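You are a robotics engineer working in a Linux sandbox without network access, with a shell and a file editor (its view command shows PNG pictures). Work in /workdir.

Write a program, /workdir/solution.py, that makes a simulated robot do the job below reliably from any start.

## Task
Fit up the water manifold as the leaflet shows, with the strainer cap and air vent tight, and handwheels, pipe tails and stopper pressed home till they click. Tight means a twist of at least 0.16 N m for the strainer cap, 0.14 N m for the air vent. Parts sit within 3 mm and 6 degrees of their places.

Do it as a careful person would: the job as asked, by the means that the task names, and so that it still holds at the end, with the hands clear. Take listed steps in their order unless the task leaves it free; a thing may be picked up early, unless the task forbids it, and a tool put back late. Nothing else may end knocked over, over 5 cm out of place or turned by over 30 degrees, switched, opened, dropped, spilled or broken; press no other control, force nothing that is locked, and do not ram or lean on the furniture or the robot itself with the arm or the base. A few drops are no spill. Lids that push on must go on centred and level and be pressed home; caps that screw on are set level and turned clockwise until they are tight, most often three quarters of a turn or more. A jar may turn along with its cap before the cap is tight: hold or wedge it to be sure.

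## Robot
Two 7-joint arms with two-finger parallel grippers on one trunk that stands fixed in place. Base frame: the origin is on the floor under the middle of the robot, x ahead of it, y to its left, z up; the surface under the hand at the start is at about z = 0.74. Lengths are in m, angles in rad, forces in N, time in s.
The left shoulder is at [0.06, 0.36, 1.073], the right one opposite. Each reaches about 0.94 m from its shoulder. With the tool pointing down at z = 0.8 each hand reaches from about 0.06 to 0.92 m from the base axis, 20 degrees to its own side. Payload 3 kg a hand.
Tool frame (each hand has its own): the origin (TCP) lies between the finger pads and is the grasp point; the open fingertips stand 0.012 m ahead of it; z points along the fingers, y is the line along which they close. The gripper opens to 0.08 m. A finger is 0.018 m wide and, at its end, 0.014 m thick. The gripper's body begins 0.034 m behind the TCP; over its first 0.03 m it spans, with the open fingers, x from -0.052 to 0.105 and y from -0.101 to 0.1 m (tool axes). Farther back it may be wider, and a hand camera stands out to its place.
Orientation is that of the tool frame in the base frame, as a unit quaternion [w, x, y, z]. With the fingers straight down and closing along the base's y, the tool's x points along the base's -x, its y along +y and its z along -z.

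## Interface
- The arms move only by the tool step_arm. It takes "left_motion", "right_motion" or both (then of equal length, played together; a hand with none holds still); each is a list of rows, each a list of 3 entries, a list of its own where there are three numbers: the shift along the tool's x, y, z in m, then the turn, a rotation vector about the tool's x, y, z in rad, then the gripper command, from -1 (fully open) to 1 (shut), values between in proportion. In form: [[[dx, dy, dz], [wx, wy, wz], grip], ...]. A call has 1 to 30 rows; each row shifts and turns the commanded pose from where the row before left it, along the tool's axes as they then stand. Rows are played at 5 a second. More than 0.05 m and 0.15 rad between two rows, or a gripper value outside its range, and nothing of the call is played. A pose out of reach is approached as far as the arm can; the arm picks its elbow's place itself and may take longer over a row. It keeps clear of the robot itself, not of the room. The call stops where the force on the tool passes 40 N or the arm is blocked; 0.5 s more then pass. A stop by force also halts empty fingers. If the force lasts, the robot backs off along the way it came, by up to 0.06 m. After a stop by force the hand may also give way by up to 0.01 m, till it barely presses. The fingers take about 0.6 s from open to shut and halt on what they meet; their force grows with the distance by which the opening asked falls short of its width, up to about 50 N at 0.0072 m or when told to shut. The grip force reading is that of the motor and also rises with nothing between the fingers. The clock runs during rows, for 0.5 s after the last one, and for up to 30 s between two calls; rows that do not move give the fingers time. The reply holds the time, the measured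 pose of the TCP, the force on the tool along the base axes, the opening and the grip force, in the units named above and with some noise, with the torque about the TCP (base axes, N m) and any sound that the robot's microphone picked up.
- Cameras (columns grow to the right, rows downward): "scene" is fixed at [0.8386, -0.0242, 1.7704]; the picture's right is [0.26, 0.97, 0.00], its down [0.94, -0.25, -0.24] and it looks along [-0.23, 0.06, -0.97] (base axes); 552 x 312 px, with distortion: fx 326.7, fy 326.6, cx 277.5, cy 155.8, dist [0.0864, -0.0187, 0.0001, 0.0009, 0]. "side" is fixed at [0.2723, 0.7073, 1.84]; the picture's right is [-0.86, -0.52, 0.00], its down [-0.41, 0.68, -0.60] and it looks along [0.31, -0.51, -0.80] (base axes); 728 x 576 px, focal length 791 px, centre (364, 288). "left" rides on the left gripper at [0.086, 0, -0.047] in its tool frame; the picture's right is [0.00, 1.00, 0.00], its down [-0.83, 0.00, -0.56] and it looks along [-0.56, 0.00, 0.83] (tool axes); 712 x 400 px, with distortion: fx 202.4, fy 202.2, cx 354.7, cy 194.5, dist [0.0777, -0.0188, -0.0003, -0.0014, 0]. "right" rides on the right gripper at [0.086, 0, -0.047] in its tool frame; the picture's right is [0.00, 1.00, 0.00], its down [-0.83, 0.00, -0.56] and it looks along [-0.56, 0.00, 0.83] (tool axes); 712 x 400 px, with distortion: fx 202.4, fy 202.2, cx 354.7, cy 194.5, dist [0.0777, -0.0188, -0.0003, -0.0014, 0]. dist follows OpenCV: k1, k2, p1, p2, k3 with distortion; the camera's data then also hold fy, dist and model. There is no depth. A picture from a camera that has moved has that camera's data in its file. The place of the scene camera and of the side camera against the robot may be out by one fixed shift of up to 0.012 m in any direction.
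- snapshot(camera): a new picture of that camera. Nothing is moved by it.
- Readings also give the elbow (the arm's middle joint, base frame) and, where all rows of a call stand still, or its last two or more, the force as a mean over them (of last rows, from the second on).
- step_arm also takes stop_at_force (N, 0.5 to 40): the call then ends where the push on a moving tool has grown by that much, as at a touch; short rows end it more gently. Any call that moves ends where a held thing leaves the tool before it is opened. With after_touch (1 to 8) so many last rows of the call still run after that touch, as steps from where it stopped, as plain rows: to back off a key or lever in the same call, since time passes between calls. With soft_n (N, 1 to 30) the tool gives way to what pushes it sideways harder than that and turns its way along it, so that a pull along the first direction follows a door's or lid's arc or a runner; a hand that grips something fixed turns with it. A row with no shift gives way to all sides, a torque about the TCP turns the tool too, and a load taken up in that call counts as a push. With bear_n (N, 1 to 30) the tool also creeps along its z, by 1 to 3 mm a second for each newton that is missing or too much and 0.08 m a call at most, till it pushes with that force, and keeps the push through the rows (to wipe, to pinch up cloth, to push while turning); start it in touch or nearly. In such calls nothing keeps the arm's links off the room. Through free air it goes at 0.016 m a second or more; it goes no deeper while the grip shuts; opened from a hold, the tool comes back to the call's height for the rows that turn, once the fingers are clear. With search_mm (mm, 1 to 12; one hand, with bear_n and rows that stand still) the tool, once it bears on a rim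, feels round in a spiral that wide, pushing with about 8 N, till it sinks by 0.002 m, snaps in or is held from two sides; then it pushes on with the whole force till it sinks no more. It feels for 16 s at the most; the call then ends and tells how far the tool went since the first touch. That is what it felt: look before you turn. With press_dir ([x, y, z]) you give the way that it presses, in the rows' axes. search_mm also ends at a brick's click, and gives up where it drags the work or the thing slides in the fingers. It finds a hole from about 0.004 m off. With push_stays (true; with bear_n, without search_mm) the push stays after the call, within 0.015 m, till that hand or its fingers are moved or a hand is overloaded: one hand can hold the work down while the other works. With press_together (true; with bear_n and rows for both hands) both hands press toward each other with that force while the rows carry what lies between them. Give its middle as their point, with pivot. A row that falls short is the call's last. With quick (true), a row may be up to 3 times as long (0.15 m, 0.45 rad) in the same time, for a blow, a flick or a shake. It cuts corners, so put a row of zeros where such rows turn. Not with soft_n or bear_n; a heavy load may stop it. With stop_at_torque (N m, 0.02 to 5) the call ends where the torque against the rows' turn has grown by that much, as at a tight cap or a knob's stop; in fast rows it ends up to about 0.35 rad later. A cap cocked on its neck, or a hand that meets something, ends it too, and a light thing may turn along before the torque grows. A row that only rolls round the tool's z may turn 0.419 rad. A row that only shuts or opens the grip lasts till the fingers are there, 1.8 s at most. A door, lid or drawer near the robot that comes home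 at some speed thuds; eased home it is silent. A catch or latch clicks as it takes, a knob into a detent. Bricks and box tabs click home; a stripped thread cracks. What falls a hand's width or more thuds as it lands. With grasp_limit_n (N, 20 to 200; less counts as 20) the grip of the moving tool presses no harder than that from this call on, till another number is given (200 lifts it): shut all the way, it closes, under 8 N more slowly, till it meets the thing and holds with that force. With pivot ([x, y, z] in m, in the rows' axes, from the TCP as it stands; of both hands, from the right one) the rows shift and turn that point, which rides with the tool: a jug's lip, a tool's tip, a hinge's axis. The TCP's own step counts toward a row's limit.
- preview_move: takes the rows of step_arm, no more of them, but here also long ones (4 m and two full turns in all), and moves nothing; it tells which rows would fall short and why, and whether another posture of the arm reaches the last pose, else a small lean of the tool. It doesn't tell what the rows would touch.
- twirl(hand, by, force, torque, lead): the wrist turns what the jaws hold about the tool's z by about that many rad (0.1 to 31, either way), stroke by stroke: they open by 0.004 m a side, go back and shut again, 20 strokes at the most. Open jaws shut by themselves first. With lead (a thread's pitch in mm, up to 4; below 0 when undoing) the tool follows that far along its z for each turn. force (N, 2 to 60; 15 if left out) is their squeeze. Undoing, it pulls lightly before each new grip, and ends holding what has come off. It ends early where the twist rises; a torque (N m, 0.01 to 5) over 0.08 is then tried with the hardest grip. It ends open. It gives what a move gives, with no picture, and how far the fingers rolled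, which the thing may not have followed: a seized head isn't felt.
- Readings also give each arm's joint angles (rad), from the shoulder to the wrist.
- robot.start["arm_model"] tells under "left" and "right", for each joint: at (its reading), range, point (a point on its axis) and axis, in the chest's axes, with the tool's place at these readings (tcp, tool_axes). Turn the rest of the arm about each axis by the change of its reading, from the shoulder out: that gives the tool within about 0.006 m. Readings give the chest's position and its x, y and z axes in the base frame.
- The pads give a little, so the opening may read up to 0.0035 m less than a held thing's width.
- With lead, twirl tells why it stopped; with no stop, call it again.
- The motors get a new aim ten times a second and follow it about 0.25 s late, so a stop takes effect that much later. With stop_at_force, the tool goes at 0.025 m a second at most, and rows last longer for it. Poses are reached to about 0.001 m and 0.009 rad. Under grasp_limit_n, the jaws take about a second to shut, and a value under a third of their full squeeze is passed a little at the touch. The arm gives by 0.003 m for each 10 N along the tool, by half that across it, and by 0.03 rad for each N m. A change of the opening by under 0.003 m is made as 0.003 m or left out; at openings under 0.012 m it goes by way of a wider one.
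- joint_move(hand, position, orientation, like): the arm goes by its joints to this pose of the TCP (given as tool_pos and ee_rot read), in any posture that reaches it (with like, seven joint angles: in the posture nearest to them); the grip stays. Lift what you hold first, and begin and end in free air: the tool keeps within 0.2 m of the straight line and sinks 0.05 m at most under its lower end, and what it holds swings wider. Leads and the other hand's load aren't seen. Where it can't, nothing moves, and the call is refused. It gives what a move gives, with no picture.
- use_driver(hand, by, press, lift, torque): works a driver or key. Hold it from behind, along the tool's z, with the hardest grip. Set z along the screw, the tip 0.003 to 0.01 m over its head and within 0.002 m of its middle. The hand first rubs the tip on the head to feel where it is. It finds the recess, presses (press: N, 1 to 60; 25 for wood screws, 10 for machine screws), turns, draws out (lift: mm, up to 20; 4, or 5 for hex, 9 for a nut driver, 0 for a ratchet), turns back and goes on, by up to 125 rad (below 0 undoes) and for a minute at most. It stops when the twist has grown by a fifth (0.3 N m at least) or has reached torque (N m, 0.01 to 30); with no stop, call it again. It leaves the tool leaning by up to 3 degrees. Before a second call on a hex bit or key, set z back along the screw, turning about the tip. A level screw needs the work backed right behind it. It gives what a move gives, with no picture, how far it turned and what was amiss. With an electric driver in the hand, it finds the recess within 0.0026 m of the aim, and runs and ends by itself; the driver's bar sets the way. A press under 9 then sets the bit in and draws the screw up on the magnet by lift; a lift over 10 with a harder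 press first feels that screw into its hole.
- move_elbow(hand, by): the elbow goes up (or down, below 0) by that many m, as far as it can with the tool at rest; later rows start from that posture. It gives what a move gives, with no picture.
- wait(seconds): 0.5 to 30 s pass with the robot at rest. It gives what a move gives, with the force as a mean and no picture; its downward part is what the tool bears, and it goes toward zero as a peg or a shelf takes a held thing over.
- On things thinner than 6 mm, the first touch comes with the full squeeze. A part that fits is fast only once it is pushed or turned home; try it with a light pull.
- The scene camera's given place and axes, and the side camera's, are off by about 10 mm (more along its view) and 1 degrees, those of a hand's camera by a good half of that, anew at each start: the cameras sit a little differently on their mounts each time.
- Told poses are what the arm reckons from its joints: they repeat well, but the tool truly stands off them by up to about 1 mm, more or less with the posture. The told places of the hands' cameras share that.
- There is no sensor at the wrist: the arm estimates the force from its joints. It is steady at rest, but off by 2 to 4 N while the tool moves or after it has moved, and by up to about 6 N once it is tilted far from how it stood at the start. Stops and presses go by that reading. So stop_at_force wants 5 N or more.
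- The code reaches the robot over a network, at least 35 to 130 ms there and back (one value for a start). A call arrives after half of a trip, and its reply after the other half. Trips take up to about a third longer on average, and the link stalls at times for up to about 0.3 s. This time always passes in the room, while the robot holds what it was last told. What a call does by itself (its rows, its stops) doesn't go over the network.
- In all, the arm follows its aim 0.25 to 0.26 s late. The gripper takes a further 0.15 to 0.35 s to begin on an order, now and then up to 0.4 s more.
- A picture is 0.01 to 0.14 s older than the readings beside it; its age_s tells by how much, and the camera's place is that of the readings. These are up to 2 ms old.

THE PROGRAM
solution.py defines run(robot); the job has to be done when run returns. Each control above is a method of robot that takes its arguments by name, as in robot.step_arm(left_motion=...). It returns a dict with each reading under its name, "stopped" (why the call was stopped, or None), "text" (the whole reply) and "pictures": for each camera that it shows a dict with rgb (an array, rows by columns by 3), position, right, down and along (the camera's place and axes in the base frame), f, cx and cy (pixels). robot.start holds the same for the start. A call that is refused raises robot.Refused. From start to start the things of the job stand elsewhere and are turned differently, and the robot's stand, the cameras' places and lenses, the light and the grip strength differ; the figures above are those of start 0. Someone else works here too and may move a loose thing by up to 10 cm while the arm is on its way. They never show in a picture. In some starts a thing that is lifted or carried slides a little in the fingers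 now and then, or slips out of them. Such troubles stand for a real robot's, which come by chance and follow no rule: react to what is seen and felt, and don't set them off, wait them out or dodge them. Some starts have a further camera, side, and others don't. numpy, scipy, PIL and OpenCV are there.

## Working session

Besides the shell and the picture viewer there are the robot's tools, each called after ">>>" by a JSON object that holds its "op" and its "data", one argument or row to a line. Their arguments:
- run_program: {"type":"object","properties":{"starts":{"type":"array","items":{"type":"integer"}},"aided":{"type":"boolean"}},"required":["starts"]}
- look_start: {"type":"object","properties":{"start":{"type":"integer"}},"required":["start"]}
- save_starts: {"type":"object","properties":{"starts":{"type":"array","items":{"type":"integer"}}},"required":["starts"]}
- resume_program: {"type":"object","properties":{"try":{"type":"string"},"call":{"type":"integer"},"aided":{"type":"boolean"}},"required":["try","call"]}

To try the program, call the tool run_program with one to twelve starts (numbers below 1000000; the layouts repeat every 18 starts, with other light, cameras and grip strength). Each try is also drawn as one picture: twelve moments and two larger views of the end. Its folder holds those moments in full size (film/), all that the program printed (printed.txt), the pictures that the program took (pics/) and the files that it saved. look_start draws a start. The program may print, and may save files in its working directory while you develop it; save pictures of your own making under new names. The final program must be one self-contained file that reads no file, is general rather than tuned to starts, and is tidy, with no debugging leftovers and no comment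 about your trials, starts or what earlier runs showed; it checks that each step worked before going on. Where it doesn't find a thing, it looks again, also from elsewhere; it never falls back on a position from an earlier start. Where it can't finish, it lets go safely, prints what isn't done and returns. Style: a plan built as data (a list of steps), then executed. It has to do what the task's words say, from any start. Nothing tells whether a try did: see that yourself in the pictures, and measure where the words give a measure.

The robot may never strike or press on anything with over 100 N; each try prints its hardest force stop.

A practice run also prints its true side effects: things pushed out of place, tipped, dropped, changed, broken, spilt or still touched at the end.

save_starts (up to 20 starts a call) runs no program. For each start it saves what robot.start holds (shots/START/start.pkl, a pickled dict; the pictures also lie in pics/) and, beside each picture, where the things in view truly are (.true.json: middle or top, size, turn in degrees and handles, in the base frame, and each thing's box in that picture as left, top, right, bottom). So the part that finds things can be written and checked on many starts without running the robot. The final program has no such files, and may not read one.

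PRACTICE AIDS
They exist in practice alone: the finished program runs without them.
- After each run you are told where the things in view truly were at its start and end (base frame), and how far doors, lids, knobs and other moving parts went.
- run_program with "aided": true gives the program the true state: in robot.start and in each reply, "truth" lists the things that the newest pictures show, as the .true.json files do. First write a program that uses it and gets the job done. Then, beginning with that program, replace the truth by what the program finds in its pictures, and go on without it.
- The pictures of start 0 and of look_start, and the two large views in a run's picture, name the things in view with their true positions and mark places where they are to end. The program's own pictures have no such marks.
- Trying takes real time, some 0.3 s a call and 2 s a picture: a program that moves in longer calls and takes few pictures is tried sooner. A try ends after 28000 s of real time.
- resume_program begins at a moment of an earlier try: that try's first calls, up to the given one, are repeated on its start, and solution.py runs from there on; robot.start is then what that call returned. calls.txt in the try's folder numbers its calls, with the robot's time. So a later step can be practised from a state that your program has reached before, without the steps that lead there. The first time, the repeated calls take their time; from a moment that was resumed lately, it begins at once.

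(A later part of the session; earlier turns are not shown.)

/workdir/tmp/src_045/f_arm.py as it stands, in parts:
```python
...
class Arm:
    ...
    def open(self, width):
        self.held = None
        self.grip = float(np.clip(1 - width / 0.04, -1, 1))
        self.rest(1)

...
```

>>> {"op": "run_program", "data": {
  "starts": [234,235,236,237,238,239,240,241,242,243,244,245]
}}

```text
start 234: the program ran to its end; ended at 966 s after 350 calls; force stops 4, the hardest at 47 N; side effects: none; picture: runs/045_start234/film.png
truly, at the start (base frame, m): water manifold middle [0.77, -0.012, 0.776], turned 98.0 degrees; strainer middle [0.808, 0.264, 0.776], turned -117.0 degrees; strainer cap middle [0.731, 0.248, 0.763], turned -21.0 degrees; air vent middle [0.64, 0.331, 0.762], turned -91.0 degrees; handwheel middle [0.858, 0.231, 0.761], turned -133.0 degrees; pipe tail middle [0.755, -0.39, 0.798], turned -90.0 degrees; handwheel middle [0.723, 0.344, 0.761], turned 88.0 degrees; pipe tail middle [0.675, -0.26, 0.798], turned -90.0 degrees; handwheel middle [0.653, 0.381, 0.761], turned -148.0 degrees; pipe tail middle [0.755, -0.26, 0.798], turned -90.0 degrees; handwheel middle [0.823, 0.32, 0.761], turned -47.0 degrees; blanking stopper middle [0.693, -0.358, 0.758], turned 12.0 degrees; valve parts board middle [0.755, 0.315, 0.744], turned -96.0 degrees; pipe board middle [0.755, -0.32, 0.752], turned -90.0 degrees
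truly, at the end (base frame, m): water manifold middle [0.77, -0.013, 0.776], turned 97.0 degrees; strainer middle [0.751, -0.136, 0.792], turned -109.0 degrees; strainer cap middle [0.75, -0.136, 0.812], turned -23.0 degrees; air vent middle [0.719, 0.107, 0.822], turned 91.0 degrees; handwheel middle [0.743, -0.085, 0.816], turned -154.0 degrees; pipe tail middle [0.813, -0.076, 0.834], turned -102.0 degrees; handwheel middle [0.737, -0.037, 0.816], turned 96.0 degrees; pipe tail middle [0.807, -0.028, 0.834], turned -110.0 degrees; handwheel middle [0.731, 0.01, 0.816], turned -150.0 degrees; pipe tail middle [0.801, 0.019, 0.834], turned -109.0 degrees; handwheel middle [0.725, 0.058, 0.816], turned -49.0 degrees; blanking stopper middle [0.795, 0.067, 0.805], turned 12.0 degrees; orange work t-shirt middle [0.712, -0.619, 0.784], its own corners (two of the hem, then the upper outer ends) [[0.72, -0.712, 0.743], [0.694, -0.608, 0.742], [0.841, -0.699, 0.752], [0.653, -0.687, 0.741]], the middle of its top edge [0.744, -0.508, 0.745], 12% lying open; pipe board middle [0.755, -0.32, 0.752], turned -90.0 degrees; valve parts board middle [0.755, 0.315, 0.744], turned -96.0 degrees
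The manifold is fitted up.

start 235: the program ran to its end; ended at 960 s after 353 calls; force stops 0; side effects: none; picture: runs/045_start235/film.png
truly, at the start (base frame, m): water manifold middle [0.659, -0.146, 0.776], turned -9.0 degrees; strainer middle [0.734, 0.236, 0.776], turned -83.0 degrees; strainer cap middle [0.742, 0.167, 0.763], turned -83.0 degrees; air vent middle [0.807, 0.299, 0.754], turned 118.0 degrees; handwheel middle [0.584, -0.021, 0.753], turned 85.0 degrees; pipe tail middle [0.69, -0.497, 0.798], turned -94.0 degrees; handwheel middle [0.686, 0.218, 0.761], turned 26.0 degrees; pipe tail middle [0.62, -0.362, 0.798], turned -94.0 degrees; handwheel middle [0.739, 0.374, 0.753], turned -78.0 degrees; pipe tail middle [0.7, -0.368, 0.798], turned -94.0 degrees; handwheel middle [0.649, 0.147, 0.761], turned 102.0 degrees; blanking stopper middle [0.645, -0.465, 0.759], turned 24.0 degrees; pipe board middle [0.695, -0.427, 0.752], turned -94.0 degrees; valve parts board middle [0.677, 0.164, 0.744], turned -83.0 degrees
truly, at the end (base frame, m): water manifold middle [0.659, -0.146, 0.776], turned -9.0 degrees; strainer middle [0.546, -0.094, 0.792], turned -83.0 degrees; strainer cap middle [0.546, -0.093, 0.812], turned -80.0 degrees; air vent middle [0.788, -0.131, 0.822], turned 119.0 degrees; handwheel middle [0.598, -0.101, 0.816], turned -26.0 degrees; pipe tail middle [0.587, -0.17, 0.834], turned -95.0 degrees; handwheel middle [0.645, -0.108, 0.816], turned 25.0 degrees; pipe tail middle [0.634, -0.178, 0.834], turned -95.0 degrees; handwheel middle [0.692, -0.116, 0.816], turned -51.0 degrees; pipe tail middle [0.682, -0.185, 0.834], turned -85.0 degrees; handwheel middle [0.74, -0.123, 0.816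], turned 90.0 degrees; blanking stopper middle [0.729, -0.192, 0.805], turned -159.0 degrees; pipe board middle [0.696, -0.428, 0.752], turned -94.0 degrees; orange work t-shirt middle [0.662, -0.718, 0.784], its own corners (two of the hem, then the upper outer ends) [[0.67, -0.812, 0.743], [0.644, -0.708, 0.742], [0.791, -0.799, 0.752], [0.603, -0.787, 0.741]], the middle of its top edge [0.694, -0.608, 0.745], 12% lying open; valve parts board middle [0.677, 0.164, 0.744], turned -83.0 degrees
The manifold is fitted up.

start 236: the program ran to its end; ended at 939 s after 337 calls; force stops 1, the hardest at 42 N; side effects: none; picture: runs/045_start236/film.png
truly, at the start (base frame, m): water manifold middle [0.567, -0.051, 0.776], turned -4.0 degrees; strainer middle [0.651, 0.263, 0.776], turned -18.0 degrees; strainer cap middle [0.709, 0.257, 0.763], turned 160.0 degrees; air vent middle [0.627, 0.134, 0.762], turned 160.0 degrees; handwheel middle [0.481, 0.1, 0.753], turned 86.0 degrees; pipe tail middle [0.664, -0.45, 0.798], turned -81.0 degrees; handwheel middle [0.641, 0.305, 0.761], turned -91.0 degrees; pipe tail middle [0.564, -0.335, 0.798], turned -81.0 degrees; handwheel middle [0.77, 0.295, 0.761], turned 143.0 degrees; pipe tail middle [0.643, -0.322, 0.798], turned -81.0 degrees; handwheel middle [0.695, 0.193, 0.761], turned -118.0 degrees; blanking stopper middle [0.612, -0.41, 0.759], turned 69.0 degrees; valve parts board middle [0.65, 0.245, 0.744], turned -91.0 degrees; pipe board middle [0.653, -0.381, 0.752], turned -81.0 degrees; leaflet middle [0.914, -0.077, 0.873], turned -88.0 degrees
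truly, at the end (base frame, m): water manifold middle [0.567, -0.051, 0.776], turned -4.0 degrees; strainer middle [0.45, -0.007, 0.792], turned -19.0 degrees; strainer cap middle [0.45, -0.008, 0.812], turned 159.0 degrees; air vent middle [0.694, -0.025, 0.822], turned 151.0 degrees; handwheel middle [0.502, -0.011, 0.816], turned 74.0 degrees; pipe tail middle [0.497, -0.081, 0.834], turned -80.0 degrees; handwheel middle [0.55, -0.015, 0.816], turned -92.0 degrees; pipe tail middle [0.545, -0.085, 0.834], turned -81.0 degrees; handwheel middle [0.598, -0.018, 0.816], turned 141.0 degrees; pipe tail middle [0.593, -0.088, 0.834], turned -80.0 degrees; handwheel middle [0.646, -0.021, 0.816], turned -120.0 degrees; blanking stopper middle [0.641, -0.091, 0.805], turned -81.0 degrees; orange work t-shirt middle [0.612, -0.669, 0.784], its own corners (two of the hem, then the upper outer ends) [[0.62, -0.762, 0.743], [0.594, -0.658, 0.742], [0.741, -0.749, 0.752], [0.553, -0.737, 0.741]], the middle of its top edge [0.644, -0.558, 0.745], 12% lying open; pipe board middle [0.653, -0.381, 0.752], turned -81.0 degrees; valve parts board middle [0.65, 0.245, 0.744], turned -91.0 degrees
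The manifold is fitted up.

start 237: the program ran to its end; ended at 957 s after 350 calls; force stops 2, the hardest at 44 N; side effects: none; picture: runs/045_start237/film.png
truly, at the start (base frame, m): water manifold middle [0.6, -0.013, 0.776], turned 161.0 degrees; strainer middle [0.693, 0.343, 0.776], turned -69.0 degrees; strainer cap middle [0.7, 0.28, 0.763], turned -14.0 degrees; air vent middle [0.753, 0.319, 0.762], turned 8.0 degrees; handwheel middle [0.597, 0.396, 0.761], turned -61.0 degrees; pipe tail middle [0.619, -0.407, 0.798], turned -102.0 degrees; handwheel middle [0.652, 0.359, 0.761], turned -89.0 degrees; pipe tail middle [0.568, -0.263, 0.798], turned -102.0 degrees; handwheel middle [0.867, 0.313, 0.753], turned -62.0 degrees; pipe tail middle [0.646, -0.28, 0.798], turned -102.0 degrees; handwheel middle [0.597, 0.285, 0.761], turned -34.0 degrees; blanking stopper middle [0.632, -0.32, 0.759], turned -17.0 degrees; valve parts board middle [0.663, 0.3, 0.744], turned -89.0 degrees; pipe board middle [0.634, -0.339, 0.752], turned -102.0 degrees
truly, at the end (base frame, m): water manifold middle [0.594, -0.007, 0.776], turned 162.0 degrees; strainer middle [0.697, -0.078, 0.792], turned -92.0 degrees; strainer cap middle [0.697, -0.078, 0.812], turned -9.0 degrees; air vent middle [0.464, -0.001, 0.822], turned 71.0 degrees; handwheel middle [0.648, -0.062, 0.816], turned -62.0 degrees; pipe tail middle [0.67, 0.005, 0.834], turned -103.0 degrees; handwheel middle [0.602, -0.046, 0.816], turned -82.0 degrees; pipe tail middle [0.624, 0.02, 0.834], turned -102.0 degrees; handwheel middle [0.556, -0.031, 0.816], turned 176.0 degrees; pipe tail middle [0.578, 0.035, 0.834], turned -103.0 degrees; handwheel middle [0.511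, -0.016, 0.816], turned -36.0 degrees; blanking stopper middle [0.533, 0.05, 0.805], turned -158.0 degrees; orange work t-shirt middle [0.612, -0.619, 0.784], its own corners (two of the hem, then the upper outer ends) [[0.62, -0.712, 0.743], [0.594, -0.608, 0.742], [0.741, -0.699, 0.752], [0.553, -0.687, 0.741]], the middle of its top edge [0.644, -0.508, 0.745], 12% lying open; pipe board middle [0.634, -0.339, 0.752], turned -102.0 degrees; valve parts board middle [0.663, 0.3, 0.744], turned -89.0 degrees
The manifold is fitted up.

start 238: the program ran to its end; ended at 975 s after 350 calls; force stops 1, the hardest at 40 N; side effects: none; picture: runs/045_start238/film.png
truly, at the start (base frame, m): water manifold middle [0.594, -0.152, 0.776], turned -168.0 degrees; strainer middle [0.681, 0.092, 0.776], turned -57.0 degrees; strainer cap middle [0.591, 0.213, 0.763], turned 112.0 degrees; air vent middle [0.598, 0.299, 0.754], turned -103.0 degrees; handwheel middle [0.417, 0.03, 0.753], turned 117.0 degrees; pipe tail middle [0.636, -0.548, 0.798], turned -96.0 degrees; handwheel middle [0.646, 0.21, 0.761], turned -86.0 degrees; pipe tail middle [0.57, -0.41, 0.798], turned -96.0 degrees; handwheel middle [0.627, 0.033, 0.761], turned 45.0 degrees; pipe tail middle [0.649, -0.419, 0.798], turned -96.0 degrees; handwheel middle [0.6, 0.108, 0.761], turned 118.0 degrees; blanking stopper middle [0.612, -0.498, 0.759], turned -18.0 degrees; valve parts board middle [0.659, 0.15, 0.744], turned -86.0 degrees; pipe board middle [0.643, -0.478, 0.752], turned -96.0 degrees; leaflet middle [0.921, -0.186, 0.873], turned -90.0 degrees
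truly, at the end (base frame, m): water manifold middle [0.594, -0.152, 0.776], turned -169.0 degrees; strainer middle [0.718, -0.162, 0.792], turned -60.0 degrees; strainer cap middle [0.719, -0.163, 0.812], turned 112.0 degrees; air vent middle [0.479, -0.211, 0.822], turned -94.0 degrees; handwheel middle [0.668, -0.173, 0.816], turned 95.0 degrees; pipe tail middle [0.654, -0.104, 0.834], turned -98.0 degrees; handwheel middle [0.621, -0.183, 0.816], turned 12.0 degrees; pipe tail middle [0.607, -0.114, 0.834], turned -101.0 degrees; handwheel middle [0.574, -0.192, 0.816], turned 44.0 degrees; pipe tail middle [0.56, -0.123, 0.834], turned -97.0 degrees; handwheel middle [0.527, -0.202, 0.816], turned 117.0 degrees; blanking stopper middle [0.513, -0.133, 0.805], turned -118.0 degrees; pipe board middle [0.643, -0.478, 0.752], turned -96.0 degrees; orange work t-shirt middle [0.612, -0.768, 0.784], its own corners (two of the hem, then the upper outer ends) [[0.62, -0.862, 0.743], [0.594, -0.758, 0.742], [0.741, -0.849, 0.752], [0.553, -0.837, 0.741]], the middle of its top edge [0.644, -0.658, 0.745], 12% lying open; valve parts board middle [0.66, 0.15, 0.744], turned -86.0 degrees
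The manifold is fitted up.

start 239: the program ran to its end; ended at 897 s after 326 calls; force stops 0; side effects: none; picture: runs/045_start239/film.png
truly, at the start (base frame, m): water manifold middle [0.597, -0.178, 0.776], turned 166.0 degrees; strainer middle [0.683, 0.14, 0.776], turned -53.0 degrees; strainer cap middle [0.601, 0.087, 0.763], turned -169.0 degrees; air vent middle [0.802, 0.139, 0.756], turned -18.0 degrees; handwheel middle [0.565, 0.27, 0.753], turned 75.0 degrees; pipe tail middle [0.622, -0.546, 0.798], turned -94.0 degrees; handwheel middle [0.591, 0.166, 0.761], turned -93.0 degrees; pipe tail middle [0.552, -0.41, 0.798], turned -94.0 degrees; handwheel middle [0.466, -0.011, 0.753], turned 40.0 degrees; pipe tail middle [0.632, -0.416, 0.798], turned -94.0 degrees; handwheel middle [0.664, 0.084, 0.761], turned -140.0 degrees; blanking stopper middle [0.673, -0.459, 0.759], turned 132.0 degrees; valve parts board middle [0.659, 0.099, 0.744], turned -89.0 degrees; pipe board middle [0.627, -0.476, 0.752], turned -94.0 degrees
truly, at the end (base frame, m): water manifold middle [0.597, -0.178, 0.776], turned 166.0 degrees; strainer middle [0.705, -0.242, 0.792], turned -5.0 degrees; strainer cap middle [0.705, -0.242, 0.812], turned -173.0 degrees; air vent middle [0.468, -0.181, 0.822], turned 20.0 degrees; handwheel middle [0.655, -0.229, 0.816], turned -177.0 degrees; pipe tail middle [0.672, -0.161, 0.834], turned -98.0 degrees; handwheel middle [0.608, -0.217, 0.816], turned -94.0 degrees; pipe tail middle [0.625, -0.149, 0.834], turned -96.0 degrees; handwheel middle [0.562, -0.205, 0.816], turned 8.0 degrees; pipe tail middle [0.579, -0.137, 0.834], turned -96.0 degrees; handwheel middle [0.515, -0.193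, 0.816], turned -142.0 degrees; blanking stopper middle [0.532, -0.125, 0.805], turned -67.0 degrees; pipe board middle [0.627, -0.476, 0.752], turned -94.0 degrees; orange work t-shirt middle [0.612, -0.769, 0.784], its own corners (two of the hem, then the upper outer ends) [[0.62, -0.862, 0.743], [0.594, -0.758, 0.742], [0.741, -0.849, 0.752], [0.553, -0.837, 0.741]], the middle of its top edge [0.644, -0.658, 0.745], 12% lying open
The manifold is fitted up.

start 240: the program ran to its end; ended at 941 s after 353 calls; force stops 2, the hardest at 41 N; side effects: none; picture: runs/045_start240/film.png
truly, at the start (base frame, m): water manifold middle [0.623, -0.066, 0.776], turned -90.0 degrees; strainer middle [0.664, 0.319, 0.776], turned -31.0 degrees; strainer cap middle [0.763, 0.245, 0.763], turned -144.0 degrees; air vent middle [0.824, 0.19, 0.762], turned 98.0 degrees; handwheel middle [0.822, 0.439, 0.753], turned -42.0 degrees; pipe tail middle [0.681, -0.479, 0.798], turned -82.0 degrees; handwheel middle [0.753, 0.319, 0.761], turned -125.0 degrees; pipe tail middle [0.582, -0.363, 0.798], turned -82.0 degrees; handwheel middle [0.567, 0.235, 0.753], turned 2.0 degrees; pipe tail middle [0.662, -0.351, 0.798], turned -82.0 degrees; handwheel middle [0.656, 0.274, 0.761], turned -103.0 degrees; blanking stopper middle [0.722, -0.411, 0.759], turned -169.0 degrees; valve parts board middle [0.714, 0.265, 0.744], turned -93.0 degrees; pipe board middle [0.67, -0.41, 0.752], turned -82.0 degrees
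truly, at the end (base frame, m): water manifold middle [0.622, -0.065, 0.776], turned -90.0 degrees; strainer middle [0.656, 0.054, 0.792], turned -24.0 degrees; strainer cap middle [0.656, 0.055, 0.812], turned -142.0 degrees; air vent middle [0.657, -0.19, 0.822], turned 114.0 degrees; handwheel middle [0.656, 0.003, 0.816], turned 174.0 degrees; pipe tail middle [0.586, 0.003, 0.834], turned -82.0 degrees; handwheel middle [0.657, -0.045, 0.816], turned -177.0 degrees; pipe tail middle [0.587, -0.045, 0.834], turned -120.0 degrees; handwheel middle [0.657, -0.093, 0.816], turned 48.0 degrees; pipe tail middle [0.587, -0.093, 0.834], turned -122.0 degrees; handwheel middle [0.657, -0.141, 0.816], turned -76.0 degrees; blanking stopper middle [0.587, -0.141, 0.805], turned -71.0 degrees; orange work t-shirt middle [0.662, -0.669, 0.784], its own corners (two of the hem, then the upper outer ends) [[0.67, -0.762, 0.743], [0.644, -0.658, 0.742], [0.791, -0.749, 0.752], [0.603, -0.737, 0.741]], the middle of its top edge [0.694, -0.558, 0.745], 12% lying open; pipe board middle [0.67, -0.41, 0.752], turned -82.0 degrees; valve parts board middle [0.714, 0.265, 0.744], turned -93.0 degrees
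The manifold is fitted up.

start 241: the program ran to its end; ended at 1064 s after 388 calls; force stops 2, the hardest at 42 N; side effects: none; picture: runs/045_start241/film.png
truly, at the start (base frame, m): water manifold middle [0.691, -0.09, 0.776], turned -22.0 degrees; strainer middle [0.773, 0.275, 0.776], turned -157.0 degrees; strainer cap middle [0.785, 0.204, 0.763], turned 97.0 degrees; air vent middle [0.846, 0.25, 0.762], turned 130.0 degrees; handwheel middle [0.663, 0.089, 0.761], turned -9.0 degrees; pipe tail middle [0.738, -0.473, 0.798], turned -91.0 degrees; handwheel middle [0.69, 0.272, 0.761], turned -87.0 degrees; pipe tail middle [0.66, -0.342, 0.798], turned -91.0 degrees; handwheel middle [0.624, 0.236, 0.761], turned 55.0 degrees; pipe tail middle [0.74, -0.343, 0.798], turned -91.0 degrees; handwheel middle [0.695, 0.203, 0.761], turned -81.0 degrees; blanking stopper middle [0.715, -0.389, 0.758], turned 72.0 degrees; pipe board middle [0.739, -0.403, 0.752], turned -91.0 degrees; valve parts board middle [0.739, 0.216, 0.744], turned -81.0 degrees
truly, at the end (base frame, m): water manifold middle [0.681, -0.095, 0.776], turned -25.0 degrees; strainer middle [0.588, -0.011, 0.792], turned -162.0 degrees; strainer cap middle [0.587, -0.012, 0.812], turned 95.0 degrees; air vent middle [0.809, -0.117, 0.822], turned 103.0 degrees; handwheel middle [0.634, -0.034, 0.816], turned -22.0 degrees; pipe tail middle [0.604, -0.098, 0.834], turned -92.0 degrees; handwheel middle [0.678, -0.055, 0.816], turned -84.0 degrees; pipe tail middle [0.648, -0.118, 0.834], turned -92.0 degrees; handwheel middle [0.721, -0.075, 0.816], turned 123.0 degrees; pipe tail middle [0.691, -0.139, 0.834], turned -92.0 degrees; handwheel middle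 [0.765, -0.096, 0.816], turned -96.0 degrees; blanking stopper middle [0.735, -0.159, 0.805], turned -29.0 degrees; orange work t-shirt middle [0.712, -0.669, 0.784], its own corners (two of the hem, then the upper outer ends) [[0.72, -0.762, 0.743], [0.694, -0.658, 0.742], [0.841, -0.749, 0.752], [0.653, -0.737, 0.741]], the middle of its top edge [0.744, -0.558, 0.745], 12% lying open; pipe board middle [0.739, -0.403, 0.752], turned -91.0 degrees; valve parts board middle [0.739, 0.216, 0.744], turned -81.0 degrees
Setback: the fingers shut at 0 mm on the black handwheel; trying again.
The manifold is fitted up.

start 242: the program ran to its end; ended at 978 s after 355 calls; force stops 1, the hardest at 42 N; side effects: none; picture: runs/045_start242/film.png
truly, at the start (base frame, m): water manifold middle [0.639, -0.152, 0.776], turned -83.0 degrees; strainer middle [0.707, 0.205, 0.776], turned 14.0 degrees; strainer cap middle [0.586, 0.208, 0.763], turned 87.0 degrees; air vent middle [0.606, 0.29, 0.756], turned 127.0 degrees; handwheel middle [0.755, 0.21, 0.761], turned 76.0 degrees; pipe tail middle [0.619, -0.585, 0.798], turned -99.0 degrees; handwheel middle [0.664, 0.192, 0.761], turned -4.0 degrees; pipe tail middle [0.56, -0.444, 0.798], turned -99.0 degrees; handwheel middle [0.74, 0.104, 0.761], turned 67.0 degrees; pipe tail middle [0.639, -0.456, 0.798], turned -99.0 degrees; handwheel middle [0.613, 0.112, 0.761], turned -113.0 degrees; blanking stopper middle [0.669, -0.486, 0.758], turned 179.0 degrees; valve parts board middle [0.655, 0.15, 0.744], turned -90.0 degrees; pipe board middle [0.63, -0.516, 0.752], turned -99.0 degrees; leaflet middle [0.917, -0.146, 0.873], turned -91.0 degrees
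truly, at the end (base frame, m): water manifold middle [0.639, -0.152, 0.776], turned -83.0 degrees; strainer middle [0.66, -0.028, 0.792], turned 12.0 degrees; strainer cap middle [0.659, -0.028, 0.812], turned 85.0 degrees; air vent middle [0.688, -0.272, 0.822], turned 108.0 degrees; handwheel middle [0.665, -0.08, 0.816], turned 24.0 degrees; pipe tail middle [0.596, -0.088, 0.834], turned -92.0 degrees; handwheel middle [0.671, -0.128, 0.816], turned 14.0 degrees; pipe tail middle [0.602, -0.136, 0.834], turned -99.0 degrees; handwheel middle [0.677, -0.175, 0.816], turned 95.0 degrees; pipe tail middle [0.607, -0.184, 0.834], turned -121.0 degrees; handwheel middle [0.682, -0.223, 0.816], turned -155.0 degrees; blanking stopper middle [0.613, -0.231, 0.805], turned -111.0 degrees; pipe board middle [0.63, -0.516, 0.752], turned -99.0 degrees; orange work t-shirt middle [0.612, -0.769, 0.784], its own corners (two of the hem, then the upper outer ends) [[0.62, -0.862, 0.743], [0.594, -0.758, 0.742], [0.741, -0.849, 0.752], [0.553, -0.837, 0.741]], the middle of its top edge [0.644, -0.658, 0.745], 12% lying open; valve parts board middle [0.655, 0.15, 0.744], turned -90.0 degrees
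The manifold is fitted up.

start 243: the program ran to its end; ended at 1040 s after 381 calls; force stops 1, the hardest at 42 N; side effects: none; picture: runs/045_start243/film.png
truly, at the start (base frame, m): water manifold middle [0.593, -0.026, 0.776], turned -16.0 degrees; strainer middle [0.689, 0.349, 0.776], turned -96.0 degrees; strainer cap middle [0.642, 0.266, 0.763], turned 69.0 degrees; air vent middle [0.524, 0.367, 0.762], turned 180.0 degrees; handwheel middle [0.766, 0.178, 0.753], turned 41.0 degrees; pipe tail middle [0.615, -0.394, 0.798], turned -86.0 degrees; handwheel middle [0.641, 0.356, 0.761], turned 132.0 degrees; pipe tail middle [0.527, -0.269, 0.798], turned -86.0 degrees; handwheel middle [0.592, 0.488, 0.753], turned 51.0 degrees; pipe tail middle [0.607, -0.264, 0.798], turned -86.0 degrees; handwheel middle [0.586, 0.305, 0.761], turned 64.0 degrees; blanking stopper middle [0.613, -0.306, 0.759], turned -45.0 degrees; pipe board middle [0.611, -0.324, 0.752], turned -86.0 degrees; valve parts board middle [0.617, 0.291, 0.744], turned -96.0 degrees; leaflet middle [0.907, 0.023, 0.873], turned -91.0 degrees
truly, at the end (base frame, m): water manifold middle [0.593, -0.025, 0.776], turned -16.0 degrees; strainer middle [0.488, 0.042, 0.792], turned -98.0 degrees; strainer cap middle [0.488, 0.042, 0.812], turned 67.0 degrees; air vent middle [0.723, -0.027, 0.822], turned 91.0 degrees; handwheel middle [0.537, 0.027, 0.816], turned 39.0 degrees; pipe tail middle [0.518, -0.04, 0.834], turned -81.0 degrees; handwheel middle [0.583, 0.014, 0.816], turned 130.0 degrees; pipe tail middle [0.564, -0.053, 0.834], turned -71.0 degrees; handwheel middle [0.63, 0.0, 0.816], turned 31.0 degrees; pipe tail middle [0.61, -0.067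, 0.834], turned -87.0 degrees; handwheel middle [0.676, -0.013, 0.816], turned 53.0 degrees; blanking stopper middle [0.656, -0.08, 0.805], turned 19.0 degrees; orange work t-shirt middle [0.612, -0.618, 0.784], its own corners (two of the hem, then the upper outer ends) [[0.62, -0.712, 0.743], [0.594, -0.608, 0.742], [0.741, -0.699, 0.752], [0.553, -0.687, 0.741]], the middle of its top edge [0.644, -0.508, 0.745], 12% lying open; pipe board middle [0.611, -0.324, 0.752], turned -86.0 degrees; valve parts board middle [0.617, 0.291, 0.744], turned -96.0 degrees
The manifold is fitted up.

start 244: the program ran to its end; ended at 1033 s after 383 calls; force stops 3, the hardest at 44 N; side effects: none; picture: runs/045_start244/film.png
truly, at the start (base frame, m): water manifold middle [0.683, -0.063, 0.776], turned -89.0 degrees; strainer middle [0.769, 0.301, 0.776], turned 36.0 degrees; strainer cap middle [0.77, 0.211, 0.763], turned -114.0 degrees; air vent middle [0.749, 0.137, 0.762], turned 31.0 degrees; handwheel middle [0.604, 0.161, 0.761], turned -147.0 degrees; pipe tail middle [0.702, -0.442, 0.798], turned -87.0 degrees; handwheel middle [0.696, 0.258, 0.761], turned 1.0 degrees; pipe tail middle [0.615, -0.317, 0.798], turned -87.0 degrees; handwheel middle [0.719, 0.427, 0.753], turned 36.0 degrees; pipe tail middle [0.694, -0.312, 0.798], turned -87.0 degrees; handwheel middle [0.639, 0.27, 0.761], turned -14.0 degrees; blanking stopper middle [0.745, -0.435, 0.759], turned 71.0 degrees; valve parts board middle [0.705, 0.25, 0.744], turned -90.0 degrees; pipe board middle [0.698, -0.372, 0.752], turned -87.0 degrees
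truly, at the end (base frame, m): water manifold middle [0.683, -0.063, 0.776], turned -89.0 degrees; strainer middle [0.716, 0.057, 0.792], turned 35.0 degrees; strainer cap middle [0.716, 0.058, 0.812], turned -116.0 degrees; air vent middle [0.72, -0.187, 0.822], turned 111.0 degrees; handwheel middle [0.717, 0.006, 0.816], turned -60.0 degrees; pipe tail middle [0.647, 0.005, 0.834], turned -88.0 degrees; handwheel middle [0.718, -0.042, 0.816], turned -51.0 degrees; pipe tail middle [0.648, -0.043, 0.834], turned -129.0 degrees; handwheel middle [0.718, -0.09, 0.816], turned 65.0 degrees; pipe tail middle [0.648, -0.091, 0.834], turned -127.0 degrees; handwheel middle [0.719, -0.138, 0.816], turned 10.0 degrees; blanking stopper middle [0.649, -0.139, 0.805], turned -28.0 degrees; orange work t-shirt middle [0.662, -0.668, 0.784], its own corners (two of the hem, then the upper outer ends) [[0.67, -0.762, 0.743], [0.644, -0.658, 0.742], [0.791, -0.749, 0.752], [0.603, -0.737, 0.741]], the middle of its top edge [0.694, -0.558, 0.745], 12% lying open; pipe board middle [0.698, -0.372, 0.752], turned -87.0 degrees; valve parts board middle [0.705, 0.25, 0.744], turned -90.0 degrees
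Setback: the fingers shut at 0 mm on the black handwheel; trying again.
The manifold is fitted up.

start 245: the program ran to its end; ended at 1184 s after 461 calls; force stops 5, the hardest at 47 N; side effects: none; picture: runs/045_start245/film.png
truly, at the start (base frame, m): water manifold middle [0.711, -0.053, 0.776], turned -91.0 degrees; strainer middle [0.77, 0.315, 0.776], turned -90.0 degrees; strainer cap middle [0.77, 0.245, 0.763], turned -90.0 degrees; air vent middle [0.869, 0.144, 0.754], turned 121.0 degrees; handwheel middle [0.61, 0.193, 0.761], turned -99.0 degrees; pipe tail middle [0.68, -0.484, 0.798], turned -96.0 degrees; handwheel middle [0.695, 0.31, 0.761], turned -90.0 degrees; pipe tail middle [0.614, -0.346, 0.798], turned -96.0 degrees; handwheel middle [0.668, 0.396, 0.753], turned -58.0 degrees; pipe tail middle [0.694, -0.355, 0.798], turned -96.0 degrees; handwheel middle [0.711, 0.233, 0.761], turned -167.0 degrees; blanking stopper middle [0.655, -0.413, 0.759], turned -85.0 degrees; valve parts board middle [0.705, 0.25, 0.744], turned -90.0 degrees; pipe board middle [0.687, -0.414, 0.752], turned -96.0 degrees
truly, at the end (base frame, m): water manifold middle [0.71, -0.053, 0.776], turned -91.0 degrees; strainer middle [0.746, 0.066, 0.792], turned -92.0 degrees; strainer cap middle [0.747, 0.066, 0.812], turned -82.0 degrees; air vent middle [0.744, -0.179, 0.822], turned -11.0 degrees; handwheel middle [0.746, 0.014, 0.816], turned -42.0 degrees; pipe tail middle [0.676, 0.015, 0.834], turned -99.0 degrees; handwheel middle [0.745, -0.034, 0.816], turned -51.0 degrees; pipe tail middle [0.675, -0.033, 0.834], turned -59.0 degrees; handwheel middle [0.745, -0.082, 0.816], turned -40.0 degrees; pipe tail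 middle [0.675, -0.081, 0.834], turned -98.0 degrees; handwheel middle [0.744, -0.13, 0.816], turned -129.0 degrees; blanking stopper middle [0.674, -0.129, 0.805], turned -19.0 degrees; orange work t-shirt middle [0.662, -0.669, 0.784], its own corners (two of the hem, then the upper outer ends) [[0.67, -0.762, 0.743], [0.644, -0.658, 0.742], [0.791, -0.749, 0.752], [0.603, -0.737, 0.741]], the middle of its top edge [0.694, -0.558, 0.745], 12% lying open; pipe board middle [0.688, -0.414, 0.752], turned -96.0 degrees; valve parts board middle [0.705, 0.25, 0.744], turned -90.0 degrees
Setback: the strainer cap is no longer between the fingers; trying again.
Setback: the strainer cap is no longer between the fingers; trying again.
The manifold is fitted up.
```

```bash
cd /workdir; for s in 241 244; do grep -B7 -A3 "^Setback" runs/045_start$s/log.txt | grep -v "{} " | cut -c1-330 | sed 's/ \+/ /g'; echo; done; echo liftoff stops:; grep -h "'stop_at_force': 10}" runs/045*/log.txt | grep -c FORCE;  grep "'stop_at_force': 10}" runs/045*/log.txt | grep FORCE | cut -c1-200; grep -h "joint_move\|out of reach" runs/045*/log.txt | cut -c1-200 | head; python - <<'EOF'
import glob,numpy as np
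for f in sorted(glob.glob('runs/045_start*/joints.txt')):
    R=[l.split() for l in open(f)]
    for h in ('left','right'):
        A=np.array([[float(r[0])]+list(map(float,r[2:9])) for r in R if r[1]==h])
        m=(abs(A[:,1])>1.7)|(abs(A[:,3])>1.6)
        if m.any(): print(f.split('/')[1],h,int(m.sum()),'first',A[m][0].tolist(),'last',int(A[m][-1,0]),'max j1',abs(A[:,1]).max())
EOF
```

```text
[196|633] . step_arm left {'stop_at_force': 10} [721.7 -75. 834.2] F [-1.9, 1.4, -0.6] o 0.0476 []
[199|636] measure_manifold -> w36 0.67 [681.7 -94.36] yaw -25.39 off [0.63 0.23 0.57]
[199|636] see_in_seat -> w36 rise 0.1 
[199|636] fit ==================== black handwheel
[202|644] confirm -> w37 True [695.98 204.06 747.9 ] z[0. 0. 1.] 
[202|644] take left black handwheel [696. 204.1 770.9] yaw -90 tilt 20.0 cost 2.5 w 32/48
[205|653] . step_arm left {'stop_at_force': 9} [694.7 203.7 770.7] F [-1.9, 2.7, 1.2] o 0.0476 []
Setback: the fingers shut at 0 mm on the black handwheel; trying again.
[208|658] . step_arm left {'stop_at_force': 10} [695.2 204.2 780.8] F [-3.5, 2.1, -0.9] o 0.0081 []
[209|659] survey 
[243|727] survey -> manifold [682.1 -95.05 740. ] z[0. 0. 1.] stopper [715.0, -390.0, 759.0]; black handwheel [670.0, 154.0, 762.0]; blue pipe tail [738.0, -473.0, 798.0]; green pipe tail [660.0, -342.0, 798.0]; yellow pipe tail [740.0, -343.0, 798.0]

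[199|605] . step_arm left {'stop_at_force': 10} [718.8 -89.9 834. ] F [0.0, 0.3, -1.8] o 0.0476 []
[202|608] measure_manifold -> w37 0.67 [684.01 -63.3 ] yaw -89.03 off [ 0.76 -1.27 0.73]
[202|608] see_in_seat -> w37 rise -0.6 
[202|608] fit ==================== black handwheel
[205|616] confirm -> w38 True [639.48 269.03 747.81] z[0. 0. 1.] 
[205|616] take left black handwheel [639.5 269. 770.8] yaw -100 tilt 20.0 cost 1.9 w 32/48
[208|626] . step_arm left {'stop_at_force': 9} [639.8 269.6 770.5] F [-0.3, 1.5, 0.2] o 0.0476 []
Setback: the fingers shut at 0 mm on the black handwheel; trying again.
[211|630] . step_arm left {'stop_at_force': 10} [639.6 269.3 780.2] F [-0.5, -0.1, -1.4] o 0.0081 []
[212|631] survey 
[246|698] survey -> manifold [682.91 -63.1 740. ] z[0. 0. 1.] stopper [744.0, -436.0, 759.0]; black handwheel [727.0, 250.0, 762.0]; blue pipe tail [701.0, -442.0, 798.0]; green pipe tail [614.0, -317.0, 798.0]; yellow pipe tail [694.0, -313.0, 798.0]

liftoff stops:
0
```

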